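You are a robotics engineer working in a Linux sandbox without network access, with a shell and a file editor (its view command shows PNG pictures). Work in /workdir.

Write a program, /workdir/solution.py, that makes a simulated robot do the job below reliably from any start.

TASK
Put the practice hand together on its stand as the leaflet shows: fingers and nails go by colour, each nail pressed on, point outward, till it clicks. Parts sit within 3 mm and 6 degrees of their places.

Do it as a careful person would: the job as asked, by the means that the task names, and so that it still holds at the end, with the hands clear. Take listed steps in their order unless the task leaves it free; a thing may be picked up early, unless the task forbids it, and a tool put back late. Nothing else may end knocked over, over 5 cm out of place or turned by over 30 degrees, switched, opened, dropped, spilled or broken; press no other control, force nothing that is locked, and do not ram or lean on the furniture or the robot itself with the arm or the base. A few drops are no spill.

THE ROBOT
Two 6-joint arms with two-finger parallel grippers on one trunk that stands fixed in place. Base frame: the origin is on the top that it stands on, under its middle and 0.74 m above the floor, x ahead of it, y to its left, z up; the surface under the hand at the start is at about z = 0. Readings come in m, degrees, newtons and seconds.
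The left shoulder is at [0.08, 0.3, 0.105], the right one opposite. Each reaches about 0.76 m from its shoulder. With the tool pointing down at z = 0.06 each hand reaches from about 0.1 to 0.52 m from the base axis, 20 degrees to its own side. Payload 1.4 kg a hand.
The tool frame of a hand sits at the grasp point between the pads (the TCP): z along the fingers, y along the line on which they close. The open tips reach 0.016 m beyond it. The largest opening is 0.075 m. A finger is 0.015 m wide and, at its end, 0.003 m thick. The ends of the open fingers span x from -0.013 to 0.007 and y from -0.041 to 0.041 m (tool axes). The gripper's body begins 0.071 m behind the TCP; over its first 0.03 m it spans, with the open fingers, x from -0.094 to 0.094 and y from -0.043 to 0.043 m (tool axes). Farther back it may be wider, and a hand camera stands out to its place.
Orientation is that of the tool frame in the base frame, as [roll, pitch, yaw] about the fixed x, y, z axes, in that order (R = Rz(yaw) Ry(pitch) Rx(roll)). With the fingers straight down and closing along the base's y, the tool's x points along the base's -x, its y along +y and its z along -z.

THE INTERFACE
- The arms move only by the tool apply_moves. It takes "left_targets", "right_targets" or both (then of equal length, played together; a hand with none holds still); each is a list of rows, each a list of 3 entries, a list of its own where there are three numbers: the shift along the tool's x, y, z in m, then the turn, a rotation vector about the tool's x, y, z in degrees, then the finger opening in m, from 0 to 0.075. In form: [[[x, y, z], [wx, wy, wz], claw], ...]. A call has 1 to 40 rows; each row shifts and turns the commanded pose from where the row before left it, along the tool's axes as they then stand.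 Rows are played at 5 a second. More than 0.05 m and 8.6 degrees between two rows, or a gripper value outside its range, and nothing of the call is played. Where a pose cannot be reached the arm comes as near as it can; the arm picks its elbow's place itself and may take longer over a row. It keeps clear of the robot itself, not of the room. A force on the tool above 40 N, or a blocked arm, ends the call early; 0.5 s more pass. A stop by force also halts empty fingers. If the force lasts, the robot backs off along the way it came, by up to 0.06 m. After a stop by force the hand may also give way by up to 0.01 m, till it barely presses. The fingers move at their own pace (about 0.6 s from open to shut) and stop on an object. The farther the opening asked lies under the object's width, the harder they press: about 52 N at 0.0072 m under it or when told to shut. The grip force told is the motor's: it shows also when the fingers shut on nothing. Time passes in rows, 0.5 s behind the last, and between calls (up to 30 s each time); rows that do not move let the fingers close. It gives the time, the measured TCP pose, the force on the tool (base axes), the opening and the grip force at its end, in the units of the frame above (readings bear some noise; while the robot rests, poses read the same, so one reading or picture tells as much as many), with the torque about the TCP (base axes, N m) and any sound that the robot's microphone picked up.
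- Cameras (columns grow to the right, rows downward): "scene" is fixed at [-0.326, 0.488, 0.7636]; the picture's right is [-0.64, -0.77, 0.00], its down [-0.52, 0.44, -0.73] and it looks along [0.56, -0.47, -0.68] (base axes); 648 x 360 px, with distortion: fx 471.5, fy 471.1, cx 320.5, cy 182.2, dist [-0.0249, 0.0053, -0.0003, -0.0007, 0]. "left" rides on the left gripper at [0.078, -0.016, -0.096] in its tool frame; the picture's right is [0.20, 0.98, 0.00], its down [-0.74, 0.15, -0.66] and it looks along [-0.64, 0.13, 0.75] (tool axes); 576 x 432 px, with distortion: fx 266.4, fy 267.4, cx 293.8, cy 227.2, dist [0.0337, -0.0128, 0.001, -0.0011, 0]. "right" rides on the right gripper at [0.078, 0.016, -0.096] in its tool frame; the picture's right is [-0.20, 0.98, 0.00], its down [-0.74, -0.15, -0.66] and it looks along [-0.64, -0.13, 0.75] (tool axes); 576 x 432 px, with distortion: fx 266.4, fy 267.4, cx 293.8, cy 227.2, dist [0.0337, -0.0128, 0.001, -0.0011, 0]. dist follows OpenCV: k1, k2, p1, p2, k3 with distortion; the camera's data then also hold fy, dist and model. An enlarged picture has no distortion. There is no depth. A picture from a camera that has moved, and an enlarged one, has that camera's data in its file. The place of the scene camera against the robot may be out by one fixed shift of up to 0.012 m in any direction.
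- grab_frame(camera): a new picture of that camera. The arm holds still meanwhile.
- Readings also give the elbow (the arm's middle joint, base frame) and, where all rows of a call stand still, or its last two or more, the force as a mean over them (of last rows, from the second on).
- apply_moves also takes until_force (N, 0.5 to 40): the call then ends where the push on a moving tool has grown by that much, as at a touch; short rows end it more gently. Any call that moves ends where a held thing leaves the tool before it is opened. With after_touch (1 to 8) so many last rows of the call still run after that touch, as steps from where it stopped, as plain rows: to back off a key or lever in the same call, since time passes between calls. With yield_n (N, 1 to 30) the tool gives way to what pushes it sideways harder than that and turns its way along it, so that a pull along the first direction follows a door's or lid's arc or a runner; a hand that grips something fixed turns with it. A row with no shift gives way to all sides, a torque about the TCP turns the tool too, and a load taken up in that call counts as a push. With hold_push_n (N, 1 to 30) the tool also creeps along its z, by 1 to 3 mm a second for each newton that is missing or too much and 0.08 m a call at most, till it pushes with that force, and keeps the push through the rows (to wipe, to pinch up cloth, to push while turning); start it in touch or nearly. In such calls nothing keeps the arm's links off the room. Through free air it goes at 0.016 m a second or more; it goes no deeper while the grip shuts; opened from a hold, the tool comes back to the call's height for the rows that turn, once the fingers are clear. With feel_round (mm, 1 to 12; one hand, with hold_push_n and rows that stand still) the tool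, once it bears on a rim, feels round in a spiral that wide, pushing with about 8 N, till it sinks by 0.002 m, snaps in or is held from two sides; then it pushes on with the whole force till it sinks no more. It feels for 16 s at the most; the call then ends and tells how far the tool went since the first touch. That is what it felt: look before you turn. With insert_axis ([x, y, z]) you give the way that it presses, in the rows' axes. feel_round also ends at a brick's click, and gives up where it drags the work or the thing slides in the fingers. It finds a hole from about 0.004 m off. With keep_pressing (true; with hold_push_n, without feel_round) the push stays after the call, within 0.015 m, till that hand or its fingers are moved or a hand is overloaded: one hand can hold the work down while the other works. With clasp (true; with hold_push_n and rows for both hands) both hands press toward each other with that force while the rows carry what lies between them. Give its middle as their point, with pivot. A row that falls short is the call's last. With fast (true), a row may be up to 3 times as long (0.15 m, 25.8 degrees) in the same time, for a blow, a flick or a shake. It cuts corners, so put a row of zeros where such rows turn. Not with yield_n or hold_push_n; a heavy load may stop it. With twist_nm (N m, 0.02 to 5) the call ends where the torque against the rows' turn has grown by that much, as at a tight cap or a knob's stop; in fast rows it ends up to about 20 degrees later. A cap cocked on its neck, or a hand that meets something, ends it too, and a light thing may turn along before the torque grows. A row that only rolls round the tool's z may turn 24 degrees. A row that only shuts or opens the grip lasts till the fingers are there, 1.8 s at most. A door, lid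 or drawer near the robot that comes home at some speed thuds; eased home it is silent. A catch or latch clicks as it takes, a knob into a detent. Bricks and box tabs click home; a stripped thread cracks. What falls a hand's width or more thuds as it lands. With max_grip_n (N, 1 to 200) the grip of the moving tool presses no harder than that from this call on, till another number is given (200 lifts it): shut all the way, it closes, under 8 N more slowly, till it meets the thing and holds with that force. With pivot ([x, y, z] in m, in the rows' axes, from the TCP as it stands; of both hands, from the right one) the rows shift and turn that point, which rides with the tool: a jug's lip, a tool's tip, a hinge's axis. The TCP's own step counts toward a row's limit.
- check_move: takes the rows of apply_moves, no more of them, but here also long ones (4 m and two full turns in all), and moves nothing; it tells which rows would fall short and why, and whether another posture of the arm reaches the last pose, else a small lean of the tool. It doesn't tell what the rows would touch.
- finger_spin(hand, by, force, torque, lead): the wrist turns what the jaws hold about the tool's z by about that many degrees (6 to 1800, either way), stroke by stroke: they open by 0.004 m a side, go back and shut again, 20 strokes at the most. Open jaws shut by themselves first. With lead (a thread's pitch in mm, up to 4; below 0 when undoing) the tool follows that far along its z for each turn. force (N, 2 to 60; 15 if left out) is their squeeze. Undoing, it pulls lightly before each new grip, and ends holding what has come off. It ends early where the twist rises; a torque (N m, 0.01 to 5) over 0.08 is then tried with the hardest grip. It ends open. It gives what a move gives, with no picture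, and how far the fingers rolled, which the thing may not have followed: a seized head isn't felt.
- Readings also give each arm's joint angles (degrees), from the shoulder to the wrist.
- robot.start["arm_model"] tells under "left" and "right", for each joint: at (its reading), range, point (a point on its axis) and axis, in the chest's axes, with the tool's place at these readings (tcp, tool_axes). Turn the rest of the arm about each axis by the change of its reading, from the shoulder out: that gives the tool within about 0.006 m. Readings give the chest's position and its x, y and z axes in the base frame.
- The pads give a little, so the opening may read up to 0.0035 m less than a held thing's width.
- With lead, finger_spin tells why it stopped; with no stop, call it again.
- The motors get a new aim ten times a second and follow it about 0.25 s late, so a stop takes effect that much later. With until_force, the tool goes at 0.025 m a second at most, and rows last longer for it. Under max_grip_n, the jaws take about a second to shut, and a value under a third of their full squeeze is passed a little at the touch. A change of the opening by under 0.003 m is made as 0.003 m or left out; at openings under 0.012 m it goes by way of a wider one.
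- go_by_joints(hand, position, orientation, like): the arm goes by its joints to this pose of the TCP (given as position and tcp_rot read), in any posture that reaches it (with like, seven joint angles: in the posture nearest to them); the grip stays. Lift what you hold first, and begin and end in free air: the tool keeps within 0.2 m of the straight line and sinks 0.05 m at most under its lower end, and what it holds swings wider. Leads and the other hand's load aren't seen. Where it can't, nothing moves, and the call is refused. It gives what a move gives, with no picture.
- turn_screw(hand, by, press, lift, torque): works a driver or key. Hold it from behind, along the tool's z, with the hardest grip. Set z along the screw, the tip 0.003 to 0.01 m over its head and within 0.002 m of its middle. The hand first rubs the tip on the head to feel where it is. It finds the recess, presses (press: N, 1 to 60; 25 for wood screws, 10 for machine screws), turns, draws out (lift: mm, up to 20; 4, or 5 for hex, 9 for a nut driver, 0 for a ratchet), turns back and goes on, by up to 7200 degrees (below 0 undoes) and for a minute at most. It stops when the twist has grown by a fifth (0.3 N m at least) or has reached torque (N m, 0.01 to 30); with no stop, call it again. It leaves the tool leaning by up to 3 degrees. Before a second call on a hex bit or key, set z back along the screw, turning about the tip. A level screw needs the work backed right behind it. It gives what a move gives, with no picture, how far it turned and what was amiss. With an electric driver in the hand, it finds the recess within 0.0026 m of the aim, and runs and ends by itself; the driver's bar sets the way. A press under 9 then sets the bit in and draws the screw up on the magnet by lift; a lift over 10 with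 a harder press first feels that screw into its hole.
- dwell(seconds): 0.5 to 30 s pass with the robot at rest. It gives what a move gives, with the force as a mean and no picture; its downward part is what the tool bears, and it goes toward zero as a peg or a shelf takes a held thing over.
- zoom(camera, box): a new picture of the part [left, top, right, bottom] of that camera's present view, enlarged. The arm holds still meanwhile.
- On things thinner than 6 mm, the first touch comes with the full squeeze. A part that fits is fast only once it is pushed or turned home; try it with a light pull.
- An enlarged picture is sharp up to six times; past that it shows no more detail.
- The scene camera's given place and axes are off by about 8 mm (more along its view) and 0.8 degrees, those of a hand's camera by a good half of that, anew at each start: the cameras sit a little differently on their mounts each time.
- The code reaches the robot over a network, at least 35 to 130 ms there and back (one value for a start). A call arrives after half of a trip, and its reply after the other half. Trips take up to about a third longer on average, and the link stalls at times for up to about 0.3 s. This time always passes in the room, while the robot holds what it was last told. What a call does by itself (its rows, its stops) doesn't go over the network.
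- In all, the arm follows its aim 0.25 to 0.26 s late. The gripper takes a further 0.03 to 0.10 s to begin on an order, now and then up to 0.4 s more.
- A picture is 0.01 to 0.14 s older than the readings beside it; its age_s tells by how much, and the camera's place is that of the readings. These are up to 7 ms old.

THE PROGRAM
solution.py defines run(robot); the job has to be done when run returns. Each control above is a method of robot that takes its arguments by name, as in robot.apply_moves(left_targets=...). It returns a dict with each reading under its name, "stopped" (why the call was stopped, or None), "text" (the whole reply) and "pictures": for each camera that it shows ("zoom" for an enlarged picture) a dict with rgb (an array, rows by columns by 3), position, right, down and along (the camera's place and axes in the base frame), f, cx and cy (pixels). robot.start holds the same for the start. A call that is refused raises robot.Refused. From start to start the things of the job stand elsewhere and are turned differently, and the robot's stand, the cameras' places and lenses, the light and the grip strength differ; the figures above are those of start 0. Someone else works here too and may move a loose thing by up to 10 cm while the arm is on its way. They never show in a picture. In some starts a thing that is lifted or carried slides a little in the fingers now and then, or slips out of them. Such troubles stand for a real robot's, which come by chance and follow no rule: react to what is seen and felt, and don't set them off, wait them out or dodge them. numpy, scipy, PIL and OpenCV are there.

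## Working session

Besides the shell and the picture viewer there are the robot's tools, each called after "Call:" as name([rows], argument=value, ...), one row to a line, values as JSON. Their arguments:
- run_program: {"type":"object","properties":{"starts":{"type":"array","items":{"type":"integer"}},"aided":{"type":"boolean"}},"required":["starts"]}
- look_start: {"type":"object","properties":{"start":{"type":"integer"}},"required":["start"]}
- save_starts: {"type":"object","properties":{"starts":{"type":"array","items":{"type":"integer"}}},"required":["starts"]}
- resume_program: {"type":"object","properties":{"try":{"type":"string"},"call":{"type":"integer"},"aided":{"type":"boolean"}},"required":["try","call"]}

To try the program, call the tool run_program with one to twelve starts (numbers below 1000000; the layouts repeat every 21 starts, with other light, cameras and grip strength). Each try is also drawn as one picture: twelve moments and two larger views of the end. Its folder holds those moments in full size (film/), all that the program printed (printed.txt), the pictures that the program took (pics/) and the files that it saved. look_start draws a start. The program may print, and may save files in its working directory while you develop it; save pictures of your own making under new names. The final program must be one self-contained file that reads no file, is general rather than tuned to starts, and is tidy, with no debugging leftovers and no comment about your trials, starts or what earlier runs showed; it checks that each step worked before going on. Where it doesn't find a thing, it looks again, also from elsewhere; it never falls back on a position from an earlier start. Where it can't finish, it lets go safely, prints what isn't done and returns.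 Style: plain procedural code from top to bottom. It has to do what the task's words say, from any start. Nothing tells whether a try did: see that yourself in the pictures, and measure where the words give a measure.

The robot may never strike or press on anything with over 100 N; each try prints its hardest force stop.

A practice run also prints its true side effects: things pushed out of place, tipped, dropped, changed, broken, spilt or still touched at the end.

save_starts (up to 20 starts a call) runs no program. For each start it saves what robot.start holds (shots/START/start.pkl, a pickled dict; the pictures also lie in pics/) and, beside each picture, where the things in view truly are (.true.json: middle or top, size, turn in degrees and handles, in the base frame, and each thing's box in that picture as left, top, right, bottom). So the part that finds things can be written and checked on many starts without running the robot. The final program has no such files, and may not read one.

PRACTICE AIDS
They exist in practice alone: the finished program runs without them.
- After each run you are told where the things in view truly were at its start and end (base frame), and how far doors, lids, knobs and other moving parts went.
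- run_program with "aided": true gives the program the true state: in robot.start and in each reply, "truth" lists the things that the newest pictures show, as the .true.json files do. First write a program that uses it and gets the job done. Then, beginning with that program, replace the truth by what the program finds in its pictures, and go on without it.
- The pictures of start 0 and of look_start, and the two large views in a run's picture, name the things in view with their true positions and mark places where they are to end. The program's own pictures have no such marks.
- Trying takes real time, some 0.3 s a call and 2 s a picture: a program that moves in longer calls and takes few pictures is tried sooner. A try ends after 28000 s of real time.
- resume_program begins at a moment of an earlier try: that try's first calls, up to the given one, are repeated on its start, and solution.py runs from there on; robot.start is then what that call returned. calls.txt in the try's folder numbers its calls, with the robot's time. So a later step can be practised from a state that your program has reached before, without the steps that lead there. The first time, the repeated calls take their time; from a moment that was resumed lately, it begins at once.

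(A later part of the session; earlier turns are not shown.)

```bash
cd /workdir && cat src/50_seeing.py src/60_moving.py
```

```text
# ---------------------------------------------------------------- pictures

def picture_pose(picture):
    left, _, right = np.linalg.svd(np.array([picture["right"], picture["down"], picture["along"]]).T)
    return frame(left @ right, picture["position"])


def take_view(job, camera, window=None):
    """An undistorted picture of a window of a camera's view, or of all of it."""
    window = [0, 0, *camera.size] if window is None else window
    reply = listen(job, job.robot.zoom(camera=camera.name, box=[int(round(edge)) for edge in window]))
    picture = reply["pictures"]["zoom"]
    if camera.hand:
        read = picture_pose(picture) @ inverse(camera.nominal)
        note_joints(job, camera.hand, joints_for(camera.hand.base, read))
    image = cv2.GaussianBlur(picture["rgb"].astype(np.float32) / 255, (0, 0), 0.7)
    return Record(camera=camera, image=image, focal=picture["f"], centre=np.array([picture["cx"], picture["cy"]]),
                  size=np.array(image.shape[1::-1]), pose=place_of(camera))


def project(lens, points):
    """Pixels of points that are given in the frame of a camera or view."""
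    return points[..., :2] / np.maximum(points[..., 2:], 1e-3) * lens.focal + lens.centre


def pixels_of(view, points):
    return project(view, carry(inverse(view.pose), points))


def within(lens, pixels, border=2):
    return ((pixels > border) & (pixels < lens.size - 1 - border)).all(-1)


def view_of(job, camera, points, margin):
    """A picture enlarged on points in the base frame, with a margin in m round them."""
    seen = carry(inverse(place_of(camera)), points)
    pixels = np.clip(project(camera, seen), 0, camera.size)
    low, high = pixels.min(0), pixels.max(0)
    border = margin * camera.focal / max(seen[:, Z].mean(), 0.05)
    half = camera.size / 2 * np.clip(((high - low + 2 * border) / camera.size).max(), 1 / 6, 1)
    middle = np.clip((low + high) / 2, half, camera.size - half)
    return take_view(job, camera, [*(middle - half), *(middle + half)])


def sample(image, pixels):
    """An image's values at any array of pixel places."""
    flat = pixels.reshape(-1, 2).astype(np.float32)
    padded = np.pad(flat, ((0, -len(flat) % 1024), (0, 0))).reshape(-1, 1024, 2)
    values = cv2.remap(image, padded, None, cv2.INTER_LINEAR, borderMode=cv2.BORDER_REPLICATE)
    return values.reshape((-1,) + image.shape[2:])[:len(flat)].reshape(pixels.shape[:-1] + image.shape[2:])


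def wide_view(job, camera, tiles):
    """All of a camera's view, put together from so many enlarged pictures a side."""
    view = Record(camera=camera, focal=camera.focal * tiles, centre=(camera.centre + 0.5) * tiles - 0.5,
                  size=camera.size.astype(int) * tiles)
    view.image = np.zeros((*view.size[::-1], 3), np.float32)
    for corner in np.stack(combinations(range(tiles), range(tiles)), -1):
        window = np.clip(np.r_[corner - 0.03, corner + 1.03] / tiles, 0, 1) * np.tile(camera.size, 2)
        tile = take_view(job, camera, window)
        scale = view.focal / tile.focal
        cv2.warpAffine(tile.image, np.c_[scale * np.eye(2), view.centre - scale * tile.centre], view.size.tolist(),
                       view.image, cv2.INTER_LINEAR, cv2.BORDER_TRANSPARENT)
    view.pose = place_of(camera)
    return view


def solids_of(body):
    return jaw_solids(body.hand.opening) if body.kind == "jaws" else body.shape.solids


def in_sight(job, eye, points, ignored=(), margin=0.4 * MM):
    """Whether no known thing lies between an eye and each point, all in the base frame."""
    clear = np.ones(len(points), bool)
    for body in job.bodies:
        if body.kind == "camera" or body.pose is None or any(body is other for other in ignored):
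            continue
        back = inverse(place_of(body))
        local_eye, local = carry(back, [eye])[0], carry(back, points)
        short = local + unit(local_eye - local) * (1.2 * MM + 3 * margin)
        for faces in solids_of(body):
            clear &= ~hides(faces, local_eye, short, margin)
    return clear


# ---------------------------------------------------------------- fitting shapes to pictures

def hull_outline(view, pose, part):
    """Evenly spaced points round a mark's outline, in the body's frame, and their outward normals."""
    pixels = project(view, carry(pose, part.corners))
    order = cv2.convexHull(pixels.astype(np.float32), returnPoints=False)[:, 0]
    following = np.roll(order, -1)
    sides = pixels[following] - pixels[order]
    ends = np.cumsum(length(sides))
    places = (np.arange(part.count) + 0.5) / part.count * ends[-1]
    side = np.searchsorted(ends, places)
    share = 1 - (ends[side] - places) / np.maximum(length(sides[side]), 1e-9)
    depths = carry(pose, part.corners)[:, Z]
    near, far = depths[order[side]], depths[following[side]]
    share = (share * near / (share * near + (1 - share) * far))[:, None]
    points = part.corners[order[side]] * (1 - share) + part.corners[following[side]] * share
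    kept = part.keep(points) if part.keep else np.ones(len(points), bool)
    return points[kept], unit(sides[side][kept, ::-1] * (1, -1))


def jaw_outline(view, pose, arm):
    counts = (5, 4, 4, 8, 2, 4, 7, 7)
    points, ahead = [], []
    for side in (-1, 1):
        corners = JAW_OUTLINE * MM * (1, side, 1) + (0, side * arm.opening / 2, 0)
        face_shows = arm.opening > 0.03 and arm.opening / 2 - side * arm.camera.nominal[Y, 3] > 0.012
        for start, end, count in zip(corners, corners[1:], counts if face_shows else counts[:5]):
            points += [start + (end - start) * (k + 0.5) / count for k in range(count)]
            ahead += [unit(end - start) * 0.1 * MM] * count
    points = np.array(points)
    along = unit(project(view, carry(pose, points + ahead)) - project(view, carry(pose, points)))
    return points, along[:, ::-1] * (1, -1)


def outline(job, view, body, pose):
    """The points of a body's marks that should show in a view, with normal, tone and noise of each."""
    if body.kind == "jaws":
        points, normals = jaw_outline(view, pose, body.hand)
        tones, noise = np.zeros((len(points), 3)), np.full(len(points), 0.15 * MM)
        shows = np.ones(len(points), bool)
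    else:
        parts = [hull_outline(view, pose, part) for part in body.shape.marks]
        counts = [len(part[0]) for part in parts]
        points, normals = (np.vstack(column) for column in zip(*parts))
        tones = np.repeat([part.tone for part in body.shape.marks], counts, 0)
        noise = np.repeat([part.noise for part in body.shape.marks], counts)
        eye = inverse(pose)[:3, 3]
        shows = in_sight(job, view.pose[:3, 3], carry(view.pose @ pose, points), [body])
        for faces in body.shape.solids:
            shows &= ~hides(faces, eye, points + unit(eye - points) * MM, -0.5 * MM)
    seen = carry(pose, points)
    shows &= within(view, project(view, seen), 4) & (seen[:, Z] > 0.03)
    return Record(points=points[shows], normals=normals[shows], tones=tones[shows], noise=noise[shows])


def find_edges(view, pixels, line, reach):
    """For each outline point, how far along its normal the best fitting edge lies, and its strength."""
    stride = max(0.5, reach.max() / 24)
    offsets = np.arange(-reach.max() - 2 * stride, reach.max() + 2.5 * stride, stride)
    across = pixels[:, None] + offsets[:, None] * line.normals[:, None]
    along = line.normals[:, None, ::-1] * (1, -1)
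    profiles = sum(sample(view.image, across + side * along) for side in (-1.5, 0, 1.5)) / 3
    inner, outer, offsets = profiles[:, :-4], profiles[:, 4:], offsets[2:-2]
    ratio = np.log((inner + 0.04) / (outer + 0.04))
    match = (unit(ratio) * line.tones[:, None]).sum(-1)
    match = np.where(line.tones.any(-1)[:, None], np.clip(3 * match - 0.2, 0, 1), 1)
    strength = length(np.sqrt(inner + 0.02) - np.sqrt(outer + 0.02)) * match
    favoured = strength * np.exp(-0.7 * (offsets / reach[:, None]) ** 2) * (np.abs(offsets) <= reach[:, None])
    best = np.clip(favoured.argmax(1), 1, len(offsets) - 2)
    before, peak, after = (strength[np.arange(len(best)), best + k] for k in (-1, 0, 1))
    fine = np.clip((before - after) / np.minimum(2 * (before - 2 * peak + after), -1e-6), -1, 1)
    return offsets[best] + stride * fine, peak


def pixel_slopes(view, pose, points):
    """Pixels of a body's points and their slopes by a nudge of its pose (points x 2 x 6)."""
    pixels = project(view, carry(nudged(pose, np.vstack([np.zeros(6), 1e-6 * np.eye(6)])), points))
    return pixels[0], np.moveaxis(pixels[1:] - pixels[0], 0, -1) / 1e-6


def best_offset(view, pixels, line, radius):
    """The shift in the picture, up to a radius, that lays an outline best on edges."""
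    stride = max(1.0, radius / 14)
    shifts = np.stack(combinations(*[np.arange(-radius, radius + stride, stride)] * 2), -1)
    image = np.log(cv2.GaussianBlur(view.image, (0, 0), stride) + 0.04)
    places, out = pixels + shifts[:, None], (1 + stride) * line.normals
    ratio = sample(image, places - out) - sample(image, places + out)
    steps = np.where(line.tones.any(-1), (ratio * line.tones).sum(-1), length(ratio))
    score = np.clip(steps, -0.1, 0.4).mean(1) * np.exp(-0.15 * (length(shifts) / radius) ** 2)
    return shifts[score.argmax()]


def fit_outline(job, view, body, expected, prior, start=None):
    """Fit a body's pose before the camera to the edges in a view, within what was expected."""
    pose, pull = expected if start is None else start, np.linalg.inv(prior)
    line = outline(job, view, body, pose)
    if len(line.points) < 12:
        return None
    if start is None:
        pixels, slopes = pixel_slopes(view, pose, line.points)
        middle = slopes.mean(0)
        scatter = middle @ prior @ middle.T
        offset = best_offset(view, pixels, line, np.clip(3.5 * np.sqrt(np.linalg.eigvalsh(scatter)[-1]), 4, 90))
        pose = nudged(pose, prior @ middle.T @ np.linalg.solve(scatter + np.eye(2), offset))
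    for reach in (2.5, 1.6, 1.0, 0.7, 0.5, 0.5):
        line = outline(job, view, body, pose)
        if len(line.points) < 12:
            return None
        scale = view.focal / carry(pose, line.points)[:, Z]
        noise = np.hypot(line.noise * scale, 0.4)
        pixels = project(view, carry(pose, line.points))
        offsets, strength = find_edges(view, pixels, line, np.maximum(reach * MM * scale, 3 * noise))
        targets = pixels + offsets[:, None] * line.normals
        trust = np.clip((strength - 0.015) / 0.05, 0, 1)
        for _ in range(3):
            pixels, slopes = pixel_slopes(view, pose, line.points)
            slopes = (slopes * line.normals[..., None]).sum(1)
            misses = ((targets - pixels) * line.normals).sum(1)
            weights = trust / (1 + (misses / (noise * 4 * reach)) ** 2) ** 2 / noise ** 2 / 4
            # A blurred edge may lie a little inside or outside the true one, all round alike.
            shared = weights @ slopes / (weights.sum() + (body.kind == "jaws") * 1e9 + 1 / 0.5 ** 2)
            information = (slopes - shared).T @ (weights[:, None] * slopes)
            urge = (slopes - shared).T @ (weights * misses)
            pose = nudged(pose, np.linalg.solve(information + pull, urge - pull @ step_between(expected, pose)))
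    away = step_between(expected, pose)
    information = information + 1e-4 * pull
    agree = (trust > 0.25) & (np.abs(misses) < 2.5 * noise)
    return Record(pose=pose, information=information, seen=nudged(pose, np.linalg.solve(information, pull @ away)),
                  surprise=np.sqrt(away @ pull @ away), match=agree.mean(), count=agree.sum(), middle=carry(pose, line.points).mean(0),
                  quality=np.mean(trust * np.exp(-0.5 * (misses / noise) ** 2)))


def tempered(fit):
    """A fit's information, with the errors that no number of edge points averages out."""
    sight = unit(fit.middle)
    errors = np.diag(spread(0.1, 0.1, 0.1, 0.25, 0.25, 0.25))
    errors[:, :3] += np.cross(errors[:, 3:], fit.pose[:3, 3] - fit.middle)
    errors = np.vstack([errors, np.r_[0.006 * length(fit.middle) * sight, 0, 0, 0]])
    return np.linalg.solve(np.eye(6) + fit.information @ errors.T @ errors, fit.information)


def observe(job, view, body, least_match=0.55):
    """Look for a body in a view where it is expected; if it is there, learn from it."""
    view.pose = place_of(view.camera)
    expected, _, prior = sighting(job, view.camera, body)
    fit = fit_outline(job, view, body, expected, prior)
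    if fit is None or fit.match < least_match or fit.surprise > 10 * fit.match:
        return False
    if fit.surprise > 4:
        loosen(job, body, (fit.surprise - 4) * (spread(1, 1, 1, 1, 1, 1) if body.hand else spread(1.5, 1.5, 0, 0, 0, 0.7)))
    learn(job, view.camera, body, fit.seen, tempered(fit))
    view.pose = place_of(view.camera)
    return True


def corners_of(body):
    return carry(place_of(body), body.shape.corners)


def doubt_of(job, camera, body):
    """How far off a body may be from where a camera expects it, in m."""
    return np.sqrt(np.trace(sighting(job, camera, body)[2][:2, :2]))


def marks_in_view(job, camera, body):
    view = Record(**{**vars(camera), "pose": place_of(camera)})
    return outline(job, view, body, inverse(view.pose) @ place_of(body))


def look_at(job, camera, body, **limits):
    """Take a picture of those marks of a body that should show, and learn from it if they do."""
    marks = marks_in_view(job, camera, body).points
    points = carry(place_of(body), marks) if len(marks) >= 12 else corners_of(body)
    return observe(job, view_of(job, camera, points, 5 * MM + 3 * doubt_of(job, camera, body)), body, **limits)


def calibrate_camera(job, arm):
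    """Find where a hand's camera sits, from how its own jaws look at three openings."""
    window = np.array([0.26, 0.28, 0.76, 0.78]) * np.tile(arm.camera.size, 2)
    for opening in (0.02, 0.045, WIDE_OPEN):
        set_opening(job, arm, opening)
        view = take_view(job, arm.camera, window)
        expected, _, prior = sighting(job, arm.camera, arm.jaws)
        line = outline(job, view, arm.jaws, expected)
        span = np.linspace(-1, 1, 25) * np.clip(3 * np.sqrt(np.trace(prior[:3, :3]) / 3), 1.5 * MM, 16 * MM)
        trials = shift(*combinations(span, span, span)) @ expected
        image = cv2.GaussianBlur(np.sqrt(view.image.mean(2)), (0, 0), 2.5)
        pixels = project(view, carry(trials, line.points))
        steps = np.abs(sample(image, pixels + 4 * line.normals) - sample(image, pixels - 4 * line.normals))
        fit = fit_outline(job, view, arm.jaws, expected, prior, trials[np.minimum(steps, 0.15).sum(1).argmax()])
        if fit and fit.match > 0.6 and fit.surprise < 6:
            learn(job, arm.camera, arm.jaws, fit.seen, fit.information)



# ---------------------------------------------------------------- moving
# The joints are springs with dry friction: each comes to rest a little short of its aim. How much
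# is learnt as the arm moves, and a push is made by leading the aims farther beyond the joints.

def read_pose(reply, side):
    turn = Rotation.from_euler("xyz", reply[side + "_tcp_rot"], degrees=True)
    return frame(turn.as_matrix(), reply[side + "_position"])


def rows_for(arm, aims):
    """Rows that lead from the present aim through joint aims, split where they would be too long."""
    corners = np.vstack([arm.aim, aims])
    tools = links(arm.base, corners)[-1]
    steps = step_between(tools[:-1], tools[1:])
    counts = np.maximum(length(steps[:, :3]) / 0.042, length(steps[:, 3:]) / (7.5 * DEG)).astype(int) + 1
    between = [np.linspace(start, end, count + 1)[1:] for start, end, count in zip(corners, aims, counts)]
    tools = links(arm.base, np.vstack([arm.aim] + between))[-1]
    steps = step_between(np.eye(4), inverse(tools[:-1]) @ tools[1:])
    return [[step[:3].tolist(), (step[3:] / DEG).tolist(), float(arm.grip)] for step in steps]


def listen(job, reply):
    job.clicks += sum(sound in str(reply.get("heard", "")) for sound in ("snap", "click"))
    return reply


def renew_aim(job, arm):
    """Rows are steps from the robot's aim, so give it an aim that is known, right where the arm is."""
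    aim, arm.adrift = arm.q + USUAL_LEAD, False
    tool = links(arm.base, aim)[-1]
    try:
        reply = job.robot.go_by_joints(
            hand=arm.side, position=tool[:3, 3].tolist(), like=list(arm.angles),
            orientation=Rotation.from_matrix(tool[:3, :3]).as_euler("xyz", degrees=True).tolist())
    except job.robot.Refused as refusal:
        say('REFUSED', refusal)
        return
    arm.aim, arm.lead = aim, USUAL_LEAD
    note_joints(job, arm, joints_for(arm.base, read_pose(reply, arm.side)))
    say('renewed', arm.side, ((arm.aim - arm.q) / DEG).round(2).tolist())


def send(job, arm, aims, **options):
    """Play joint aims in one call, and see that it ran to its end with the load still in the jaws."""
    reply = listen(job, job.robot.apply_moves(**{arm.side + "_targets": rows_for(arm, aims)}, **options))
    stopped, fell_short = reply["stopped"], "out of reach" in reply["text"]
    reached = joints_for(arm.base, read_pose(reply, arm.side))
    on_the_way = [] if stopped or fell_short else [q for q in aims[:-1] if abs(q[0] - reached[0]) > DEG]
    note_joints(job, arm, np.array(on_the_way + [reached]))
    arm.aim = reached if stopped else aims[-1]
    arm.angles, arm.opening = reply[arm.side + "_joint angles"], max(reply[arm.side + "_opening"], 0.0)
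    for each in job.arms:
        each.adrift |= bool(stopped)
    if fell_short and not stopped:
        renew_aim(job, arm)
    if arm.load is not None and ("left the tool" in str(stopped) or arm.opening < arm.width / 2 - 2 * MM):
        body = arm.load
        detach(job, arm, np.zeros(6))
        raise Setback(f"the {body.name} slipped out of the jaws")
    if stopped or fell_short:
        raise Setback(f"the {arm.side} arm stopped short")


def band_of(arm, q):
    """How far friction holds each joint from its aim. The shoulder's grows as the arm stretches out."""
    reach = length((links(arm.base, q)[2][..., :3, 3] - arm.foot)[..., :2])
    return arm.band * np.maximum(reach[..., None] / 0.32, 0.5) ** np.array([0, 1, 0, 0, 0, 0])


def lead_of(arm, q):
    """How far the aims have to lead the joints, with the weight of the load."""
    if arm.load is None:
        return arm.lead
    return arm.lead + HANDLING[arm.load.kind].weight * point_slopes(arm, arm.load.pose[:3, 3], q)[Z] / STIFFNESS


def learn_friction(arm, turned, ways):
    """Fit the band in which friction holds each joint to where the joint has come to rest."""
    ways = np.where(ways != 0, ways, np.sign(turned) * (np.abs(turned) > 0.1 * DEG))
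    lag, band = arm.aim - arm.q - lead_of(arm, arm.q), band_of(arm, arm.q)
    beyond = lag - np.where(ways != 0, ways * band, np.clip(lag, -band, band))
    gain = 0.6 if np.abs(turned).max() < 10 * DEG else 0.3
    arm.lead = np.clip(arm.lead + np.where(ways != 0, gain, 1) * np.clip(beyond, -0.6 * DEG, 0.6 * DEG), -2 * DEG, 2 * DEG)
    arm.band = np.clip(arm.band + 0.15 * ways * beyond * (gain > 0.5), 0.7 * FRICTION_BAND, 1.5 * FRICTION_BAND)


def follow(job, arm, path, free=True):
    """Move through read joint angles, a row for each."""
    aims, ways, before, start = [], np.zeros(6), arm.q, arm.q
    for q in path:
        moving = np.abs(q - before) > 0.02 * DEG
        ways, before = np.where(moving, np.sign(q - before), ways), np.where(moving, q, before)
        aims.append(q + lead_of(arm, q) + ways * band_of(arm, q))
    for first in range(0, len(aims), 30):
        send(job, arm, aims[first:first + 30])
    if free:
        miss = step_between(*links(arm.base, np.array([path[-1], arm.q]))[-1])
        H.misses.append(np.r_[np.abs(arm.q - start).max(), miss, arm.lead, arm.band, start, path[-1], arm.aim, arm.q, H.t])
        if length(miss[:3]) > 0.02 or length(miss[3:]) > 4 * DEG:
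            say('DESYNC', arm.side, mmdeg(miss), 'at', arm.q / DEG)
            renew_aim(job, arm)
            raise Setback(f"the {arm.side} arm was held up")
        learn_friction(arm, arm.q - start, ways)


def line_between(start, end, pace):
    """Poses along a straight line from after its start to its end, at most pace metres apart."""
    step = step_between(start, end)
    count = int(max(1, np.ceil(length(step[:3]) / pace), np.ceil(length(step[3:]) / (5 * DEG))))
    return nudged(start, np.linspace(0, 1, count + 1)[1:, None] * step)


def path_through(arm, tools):
    path = readings_for(arm, np.array(tools))
    if joint_room(path).min() < -JOINT_RESERVE:
        raise Setback(f"the {arm.side} arm cannot reach")
    return path


def glide(job, arm, tool, pace=0.015, free=True):
    """Move the tool along a straight line."""
    follow(job, arm, path_through(arm, line_between(tool_pose(arm), tool, pace)), free)


def sweep(arm, start, end):
    """Joint angles on the way from start to end, eased at both ends and close enough together to be rows."""
    tools = links(arm.base, np.linspace(start, end, 21))[-1]
    steps = step_between(tools[:-1], tools[1:])
    count = int(20 * max(length(steps[:, :3]).max() / 0.03, length(steps[:, 3:]).max() / (6 * DEG))) + 1
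    shares = np.r_[0.4, np.arange(1, count), count - 0.4, count] / count
    return start + shares[:, None] * (end - start)


def point_slopes(arm, spot, q=None):
    """How a spot of the tool moves with each joint (3 x 6), where the arm is or at joint angles q."""
    q = arm.q if q is None else q
    places = carry(links(arm.base, q + np.vstack([np.zeros(6), 1e-6 * np.eye(6)]))[-1], [spot])[:, 0]
    return (places[1:] - places[0]).T / 1e-6


def spot_at(arm, spot):
    return carry(tool_pose(arm), [spot])[0]


def home_in(job, arm, spot, target, tolerance, drop=0.0):
    """Bring a spot of the tool to where the shoulder alone would lower it by drop onto a target.

    The wrist and the shoulder are moved first, since they take the finest steps.
    """
    lead = arm.lead
    for attempt in range(8):
        slopes = point_slopes(arm, spot)
        miss = target - spot_at(arm, spot) + drop * slopes[:, 1] / slopes[Z, 1]
        if attempt > 2 and length(miss) > 5 * MM:
            arm.lead = lead
            raise Setback(f"something is in the way of the {arm.side} hand")
        shares = (slopes * (0.005, 0.3, 0.005, 1, 1, 0)).T
        turns = shares @ np.linalg.solve(slopes @ shares, miss)
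        shifts = np.abs(turns) * length(slopes.T) / tolerance / (1, 6 if drop else 1, 1, 1, 1, 1)
        if shifts.max() < 1:
            return
        follow(job, arm, [arm.q + np.clip(turns, -2 * DEG, 2 * DEG) * (shifts > 0.7)])


def sink(job, arm, depth):
    """Lower the tool by the shoulder alone, which leaves the wrist as it was set."""
    q = arm.q.copy()
    q[1] -= depth / point_slopes(arm, TIP)[Z, 1]
    follow(job, arm, np.linspace(arm.q, q, 5)[1:], free=False)


def push(job, arm, tools, spot, force):
    """Lead the tool through poses while a spot of it pushes with a force in N, given in the base's axes."""
    send(job, arm, path_through(arm, tools) + arm.lead + force @ point_slopes(arm, spot) / STIFFNESS)


def press(job, arm, spot, forces):
    """Push straight down with growing forces until something clicks, then ease off.

    It also ends where the spot skids aside. Returns whether it clicked, and how the spot moved.
    """
    start, clicks, moved = tool_pose(arm), job.clicks, np.zeros(3)
    for force in forces:
        push(job, arm, [raised(start, moved[Z])] * 2, spot, -force * UP)
        moved = spot_at(arm, spot) - carry(start, [spot])[0]
        say(' force', force, moved * 1000)
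        if moved[Z] < -0.02 or length(moved[:2]) > 4 * MM or job.clicks > clicks:
            break
    for share in (0.4, 0):
        push(job, arm, [tool_pose(arm)] * 2, spot, -share * force * UP)
    return job.clicks > clicks, moved


def set_opening(job, arm, opening, force=200):
    """Open or shut the jaws where they are, and wait for them."""
    arm.grip = opening
    send(job, arm, np.tile(arm.q + arm.lead, (2 if force > 60 else 7, 1)), max_grip_n=force)
```

```bash
cd /workdir && cat src/70_room.py src/74_spotting.py
```

```text
# ---------------------------------------------------------------- room to move

MAP_CORNER = np.array([-0.3, -0.9])
MAP_SIZE = np.array([1.3, 1.7])
FINE, COARSE = 2 * MM, 10 * MM
TRAVEL_GAP = 0.018
UNKNOWN_HEIGHT = 0.27


def cells_of(points, cell):
    """The map cells under points, as a pair of index arrays."""
    index = ((points[..., :2] - MAP_CORNER) / cell).astype(np.int32)
    return tuple(np.clip(index[..., axis], 0, round(MAP_SIZE[axis] / cell) - 1) for axis in (X, Y))


def map_points(cell):
    """The middles of all map cells, on the table."""
    xs, ys = (MAP_CORNER[axis] + (np.arange(round(MAP_SIZE[axis] / cell)) + 0.5) * cell for axis in (X, Y))
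    return np.stack(np.broadcast_arrays(xs[:, None], ys, 0.0), -1)


def disc(radius):
    """Squared distances from the middle, in cells, and which of them lie within a radius."""
    steps = np.arange(-int(radius), int(radius) + 1)
    squares = steps[:, None] ** 2 + steps ** 2
    return squares, (squares <= radius ** 2).astype(np.uint8)


def height_map(job, ignored):
    """How high the known things stand over each fine cell."""
    points = map_points(FINE)
    heights = np.zeros(points.shape[:2], np.float32)
    for body in job.bodies:
        if body.shape is None or body.pose is None or body.hand or any(body is other for other in ignored):
            continue
        for faces, corners in zip(body.shape.solids, body.shape.parts):
            rows, columns = cells_of(carry(body.pose, corners), FINE)
            patch = np.s_[rows.min():rows.max() + 1, columns.min():columns.max() + 1]
            planes = faces @ inverse(body.pose)
            levels = -(points[patch] @ planes[:, :3].T + planes[:, 3]) / (planes[:, Z] + 1e-9)
            top, bottom = levels[..., planes[:, Z] > -1e-9].min(-1), levels[..., planes[:, Z] <= -1e-9].max(-1)
            heights[patch] = np.maximum(heights[patch], np.where(top >= bottom, top, 0))
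    return heights


def survey_room(job, ignored=()):
    """Height maps that the jaws, the gripper's body and the middles of the links have to stay above.

    The wary ones keep more distance from tall things.
    """
    heights = np.maximum(height_map(job, ignored), np.where(job.known, 0, UNKNOWN_HEIGHT).astype(np.float32))
    step = round(COARSE / FINE)
    squares, reach = disc(LINK_RADIUS / COARSE)
    bulge = np.sqrt(np.maximum(LINK_RADIUS ** 2 - squares * COARSE ** 2, 0))
    jaws = cv2.dilate(heights, disc(1)[1])
    room = Record(heights=heights, jaws=np.where(jaws > 0, jaws, -3 * MM), body=[], links=[])
    for level in (heights, np.maximum(heights, cv2.dilate(heights * (heights > 0.04), disc(0.02 / FINE)[1]))):
        room.body.append(cv2.dilate(level, disc(4)[1]) + 3 * MM)
        coarse = level.reshape(len(level) // step, step, -1, step).max((1, 3))
        room.links.append(grey_dilation(coarse, footprint=reach, structure=bulge))
    return room


def arm_balls(arm, q):
    """Middles of balls that cover an arm at read joint angles, and its tool's pose.

    Of the balls, the first three lie next to the shoulder and the last three cover the gripper.
    """
    shoulder, elbow, _, neck, tool = true_links(arm, q)
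    balls = [carry(shoulder, [(0, 0, z) for z in np.linspace(0, UPPER_ARM, 7)]),
             carry(elbow, [(x, 0, FOREARM[1]) for x in np.linspace(0.03, FOREARM[0], 5)]),
             carry(neck, [(-0.03, 0, 0.03), (0, 0, 0), (0.04, 0, 0)]),
             carry(tool, [(-0.06, 0, -0.08), (0.07, 0, -0.095), (-0.02, 0, -0.045)])]
    return np.concatenate(balls, -2), tool


def clearance(room, arm, q, opening, cargo=None, wide=False):
    """How far an arm at read joint angles (n x 6) stays from things and itself: plainly, and warily (2 x n).

    Cargo is points in the tool frame. With wide, the jaws keep as far away as the gripper's body.
    """
    balls, tool = arm_balls(arm, q)
    jaws = jaw_points(opening) if cargo is None else np.vstack([jaw_points(opening), cargo])
    tests = [(balls[:, 3:-3], room.links, COARSE), (carry(tool, GRIPPER_POINTS), room.body, FINE),
             (carry(tool, jaws), room.body if wide else [room.jaws] * 2, FINE)]
    tests = [(points[..., Z], maps, cells_of(points, cell)) for points, maps, cell in tests]
    gaps = np.min([[(levels - heights[cells]).min(-1) for heights in maps] for levels, maps, cells in tests], 0)
    from_upper_arm = length(balls[:, -3:, None] - balls[:, None, :5]).min((1, 2)) - 1.8 * LINK_RADIUS
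    from_other_shoulder = length((balls - arm.foot * (1, -1, 1))[..., :2]).min(-1) - 2.7 * LINK_RADIUS
    return np.minimum(gaps, np.minimum(from_upper_arm, from_other_shoulder))


def other_arm(job, arm):
    return next(each for each in job.arms if each is not arm)


def travel_gaps(job, room, arm, q):
    """How far an arm at read joint angles (n x 6) stays from things and from the other arm (2 x n)."""
    other = other_arm(job, arm)
    apart = length(arm_balls(arm, q)[0][:, :, None] - arm_balls(other, other.q)[0]).min((1, 2)) - 2.6 * LINK_RADIUS
    cargo = None if arm.load is None else carry(arm.load.pose, arm.load.shape.points)
    return np.minimum(apart, clearance(room, arm, q, max(arm.opening, arm.grip), cargo, True))


def plan_travel(job, arm, goal):
    """Read joint angles to sweep through, so as to reach a goal without touching anything; or None."""
    room, ends = survey_room(job), np.array([arm.q, goal])
    end_tips, end_gaps = links(arm.base, ends)[-1][:, :3, 3], travel_gaps(job, room, arm, ends)

    def open_way(start, end):
        """The gap may shrink toward the two ends of the whole way, as far as it is small there."""
        q = np.linspace(start, end, int(np.abs(end - start).max() / (1.5 * DEG)) + 3)
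        away = length(links(arm.base, q)[-1][:, None, :3, 3] - end_tips)
        needed = np.minimum((end_gaps[..., None, :] + 0.15 * away).min(-1) - 2 * MM, TRAVEL_GAP)
        needed[1] = np.where(((away < 0.08) & (end_gaps[1] < end_gaps[0])).any(-1), -1, needed[1])
        return bool((travel_gaps(job, room, arm, q) > needed).all())

    if open_way(*ends):
        return [goal]
    count = 1000
    stops = arm.q + job.random.choice([0, 0, 0.25, 0.5, 0.75, 1, 1], (count, 1)) * (goal - arm.q)
    stops += job.random.uniform(0, 1, (count, 1)) ** 2 * (0, 1, 1, 1, 0, 0) * (PERCH - stops)
    stops += job.random.normal(0, 12 * DEG, (count, 6)) * job.random.uniform(0, 1.5, (count, 1))
    stops = stops[(joint_room(stops) > 0) & (travel_gaps(job, room, arm, stops)[0] > TRAVEL_GAP)]
    trees = [[[end]] for end in ends]
    for stop in stops[np.argsort(effort(stops - arm.q) + effort(stops - goal))[:400]]:
        joins = []
        for tree in trees:
            nearest = sorted(tree[1:], key=lambda way: effort(way[-1] - stop))[:2]
            joins.append(next((way for way in tree[:1] + nearest if open_way(way[-1], stop)), None))
            tree += [joins[-1] + [stop]] if joins[-1] else []
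        if all(joins):
            return joins[0][1:] + [stop] + joins[1][::-1]
    return None


def effort(turns):
    return length(turns * (1, 1.5, 1, 0.6, 0.5, 0.3))


def pass_through(job, arm, stops):
    if arm.adrift:
        renew_aim(job, arm)
    follow(job, arm, np.vstack([sweep(arm, start, end) for start, end in zip([arm.q] + stops, stops)]))


def travel(job, arm, goal):
    """Go to read joint angles through free air."""
    stops = plan_travel(job, arm, goal)
    if stops is None:
        raise Setback(f"the {arm.side} arm finds no free way")
    pass_through(job, arm, stops)


def parking(arm):
    """Drawn up and turned a little outward, away from the other arm's work."""
    return PERCH + (np.sign(arm.foot[Y]) * 25 * DEG, 0, 0, 0, 0, 0)


def park(job, arm):
    if arm.load is None and np.abs(arm.q - parking(arm)).max() > 3 * DEG:
        travel(job, arm, parking(arm))


def take_vantage(job, arm, points, distance, used=(), steepness=50 * DEG):
    """Go to where an arm's camera sees points from about a distance and from none of the used directions."""
    count, middle, room = 5000, points.mean(0), survey_room(job)
    turns, tilts, leans, across, up, away = job.random.uniform(
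        (-np.pi, -1.2, -1.1, -0.4, -0.6, 0.8), (np.pi, 0.6, 1.1, 0.4, -0.25, 1.6), (count, 6)).T
    axes = spin(Z, turns) @ DOWN @ spin(Y, tilts) @ spin(X, leans)
    sights = unit(np.c_[across, up, np.ones(count)]) * (away * distance)[:, None]
    tools = shift(*(middle - carry(axes @ arm.camera.pose, sights[:, None])[:, 0]).T) @ axes
    q = readings_for(arm, tools)
    usable = joint_room(q) > 0
    usable[usable] = travel_gaps(job, room, arm, q[usable])[1] > 0.03
    q, away, eyes = q[usable], away[usable], (tools[usable] @ arm.camera.pose)[:, :3, 3]
    directions = unit(eyes - middle)
    costs = 0.3 * effort(q - arm.q) + 2 * np.abs(away - 1) + 2 * np.abs(np.arcsin(directions[:, Z]) - steepness)
    costs += sum(3 * np.exp(-(length(directions - direction) / 0.6) ** 2) for direction in used)
    for k in np.argsort(costs)[:30]:
        stops = in_sight(job, eyes[k], middle + [(0, 0, 0.03)], [arm.jaws]).all() and plan_travel(job, arm, q[k])
        if stops:
            pass_through(job, arm, stops)
            return directions[k]
    return None


# ---------------------------------------------------------------- spotting things by their colours

# By sort of surface: its hue, how far that may be off, and its least and most saturation.
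HUES = {"red": (358, 13, 0.5, 1), "yellow": (46, 11, 0.48, 1), "green": (143, 25, 0.38, 1), "blue": (219, 18, 0.45, 1),
        "purple": (277, 22, 0.35, 1), "skin": (21, 12, 0.17, 0.68), "table": (112, 50, 0.07, 0.33)}
TABLE_TINT = np.array([-0.14, 0, -0.16])


def rays_of(view, pixels):
    """The directions, in the base's axes, in which pixels look."""
    flat = (pixels - view.centre) / view.focal
    return unit(np.concatenate([flat, np.ones(flat.shape[:-1] + (1,))], -1)) @ view.pose[:3, :3].T


def on_level(eye, rays, heights):
    """Where rays from an eye come down to heights."""
    return eye + rays * ((heights - eye[Z]) / np.minimum(rays[..., Z], -0.02))[..., None]


def hidden_by_arms(job, view, step=8):
    """Which pixels of a view look at an arm or at what it holds."""
    columns, rows = (np.arange(step / 2, size, step) for size in view.size)
    eye, rays = view.pose[:3, 3], rays_of(view, np.stack(combinations(rows, columns)[::-1], -1))
    hidden = ~in_sight(job, eye, on_level(eye, rays, 0), [body for body in job.bodies if not body.hand], 3 * MM)
    for arm in job.arms:
        balls = arm_balls(arm, arm.q)[0][:-6 if arm is view.camera.hand else None] - eye
        hidden |= (rays @ balls.T > np.sqrt(np.maximum(length(balls) ** 2 - LINK_RADIUS ** 2, 0))).any(-1)
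    return cv2.resize(hidden.reshape(len(rows), -1).astype(np.uint8), view.size.tolist(), interpolation=cv2.INTER_NEAREST) > 0


def balance_camera(view, pixels):
    """Take a camera's colour cast and brightness from those of some pixels that show the green table."""
    tints = np.log((pixels + 1e-3) / (pixels[:, 1:2] + 1e-3))
    table = (tints.sum(1) < -0.17) & (tints[:, 0] < 0.03) & (tints > -0.5).all(1) & (pixels[:, 1] > 0.22) & (pixels[:, 1] < 0.93)
    if table.mean() > 0.15:
        view.camera.gains = np.exp(TABLE_TINT - np.median(tints[table], 0)).astype(np.float32)
        view.camera.brightness = np.median(pixels[table, 1])


def signs_in(job, view):
    """For each sort of surface a picture that is 1 where it shows, -1 where it does not, and 0 where that is open."""
    shows = ~hidden_by_arms(job, view)
    balance_camera(view, view.image[::5, ::5][shows[::5, ::5]])
    hue, saturation, value = cv2.split(cv2.cvtColor(view.image * view.camera.gains, cv2.COLOR_RGB2HSV))
    value /= view.camera.brightness
    sorts = {sort: (np.abs((hue - middle + 180) % 360 - 180) < off) & (saturation > least) & (saturation <= most) & (value > 0.25)
             for sort, (middle, off, least, most) in HUES.items()}
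    sorts["dark"] = (value < 0.4) | (value < 0.68) & ~sorts["table"] & (saturation < 0.35)
    sorts["bright"] = (value > 0.8) & (saturation < 0.2) & ~sorts["table"]
    signs = {sort: cv2.GaussianBlur((2 * mask.astype(np.float32) - 1) * shows, (0, 0), 1) for sort, mask in sorts.items()}
    for sign in signs.values():
        sign[[0, -1]] = sign[:, [0, -1]] = 0
    return signs


def rub_out(view, signs, body, pose):
    """Take the leaflet, or a part's coloured marks, out of the signs, so that nothing else is taken for them."""
    patches = [(part.corners, [part.sort]) for part in body.shape.marks if part.sort in COLOURS]
    for corners, sorts in [(body.shape.corners, signs)] if body.kind == "leaflet" else patches:
        seen = carry(inverse(view.pose) @ pose, corners)
        if seen[:, Z].min() > 0.02:
            hull = cv2.convexHull(project(view, seen).astype(np.int32))
            for sort in sorts:
                cv2.fillConvexPoly(signs[sort], hull, 0)
                cv2.polylines(signs[sort], [hull], True, 0, int(6 * MM * view.focal / seen[:, Z].mean()) + 1)


def likeness(view, signs, probes, poses):
    """How well a view bears out some groups of probes at each of many poses, from -1 to 1."""
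    before_camera = (inverse(view.pose) @ poses).astype(np.float32)
    groups = [group.sign * sample(signs[group.sort], project(view, carry(before_camera, group.points))) for group in probes]
    scores = [group.mean(-1) / np.maximum((group != 0).mean(-1), 0.7) for group in groups]
    return 0.7 * np.mean(scores, 0) + 0.3 * np.min(scores, 0)


def spot(job, view, signs, body, tilt=0.0):
    """The pose of a body that a view bears out best, and how well. It may be tilted by some degrees."""
    probes, size = body.shape.probes, radius_of(body)
    _, blobs, stats, _ = cv2.connectedComponentsWithStats((signs[probes[0].sort] > 0.5).astype(np.uint8))
    if not blobs.any():
        return None, 0.0
    count, chances = int(4e5 * size), np.maximum(stats[blobs[blobs > 0], cv2.CC_STAT_AREA], 100) ** -0.8
    pixels = job.random.choice(np.argwhere(blobs)[:, ::-1], count, p=chances / chances.sum())
    poses = spin(Z, job.random.uniform(-np.pi, np.pi, count)) @ rests_of(body)[0]
    points = carry(poses, job.random.choice(probes[0].points, (count, 1)))[:, 0]
    poses[:, :3, 3] += on_level(view.pose[:3, 3], rays_of(view, pixels), points[:, Z]) - points
    poses = poses[job.table[cells_of(poses[:, :3, 3], FINE)]]
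    if not len(poses):
        return None, 0.0
    for share in np.geomspace(1, 0.15, 7):
        scores = likeness(view, signs, probes[:2] if share > 0.6 else probes, poses)
        kept = poses[np.argsort(-scores)[:int(40 * share)]]
        steps = job.random.normal(0, share, (30 * len(kept), 6)) * (size / 8, size / 8, 0, tilt * DEG, tilt * DEG, 0.15)
        poses = np.vstack([kept, nudged(np.repeat(kept, 30, 0), steps)])
    scores = likeness(view, signs, probes, poses)
    return poses[scores.argmax()], scores.max()


def hull_map(points, margin):
    """Which fine cells lie within a margin of the convex hull of points."""
    inside = np.zeros(map_points(FINE).shape[:2], np.uint8)
    cv2.fillConvexPoly(inside, cv2.convexHull(np.stack(cells_of(points, FINE)[::-1], -1)), 1)
    return cv2.distanceTransform(1 - inside, cv2.DIST_L2, 5) * FINE <= margin


def map_table(job, view, signs):
    """Widen the table, as far as it is known, by the green that a view shows from not too flat an angle."""
    points = map_points(FINE)
    green = (sample(signs["table"], pixels_of(view, points)) > 0.9) & (unit(view.pose[:3, 3] - points)[..., Z] > 0.4)
    green &= np.min([length(points - arm.foot) for arm in job.arms], 0) < 0.9
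    green = cv2.morphologyEx(green.astype(np.uint8), cv2.MORPH_OPEN, disc(8)[1], borderValue=0) > 0
    job.table = hull_map(points[green | job.table], 0)
    job.table[[0, -1]] = job.table[:, [0, -1]] = False


def map_free_space(job):
    """Once the leaflet is found, nothing else that is tall is taken to stand among the parts or close round them."""
    feet = np.array([arm.foot for arm in job.arms])
    low = [corners_of(body) for body in job.things if body is not job.leaflet and body.pose is not None]
    job.known = hull_map(feet, 0.12)
    if low and job.leaflet.pose is not None:
        job.known = hull_map(np.vstack(low), 0.2) | hull_map(np.vstack(low + [feet]), 0.12)
```

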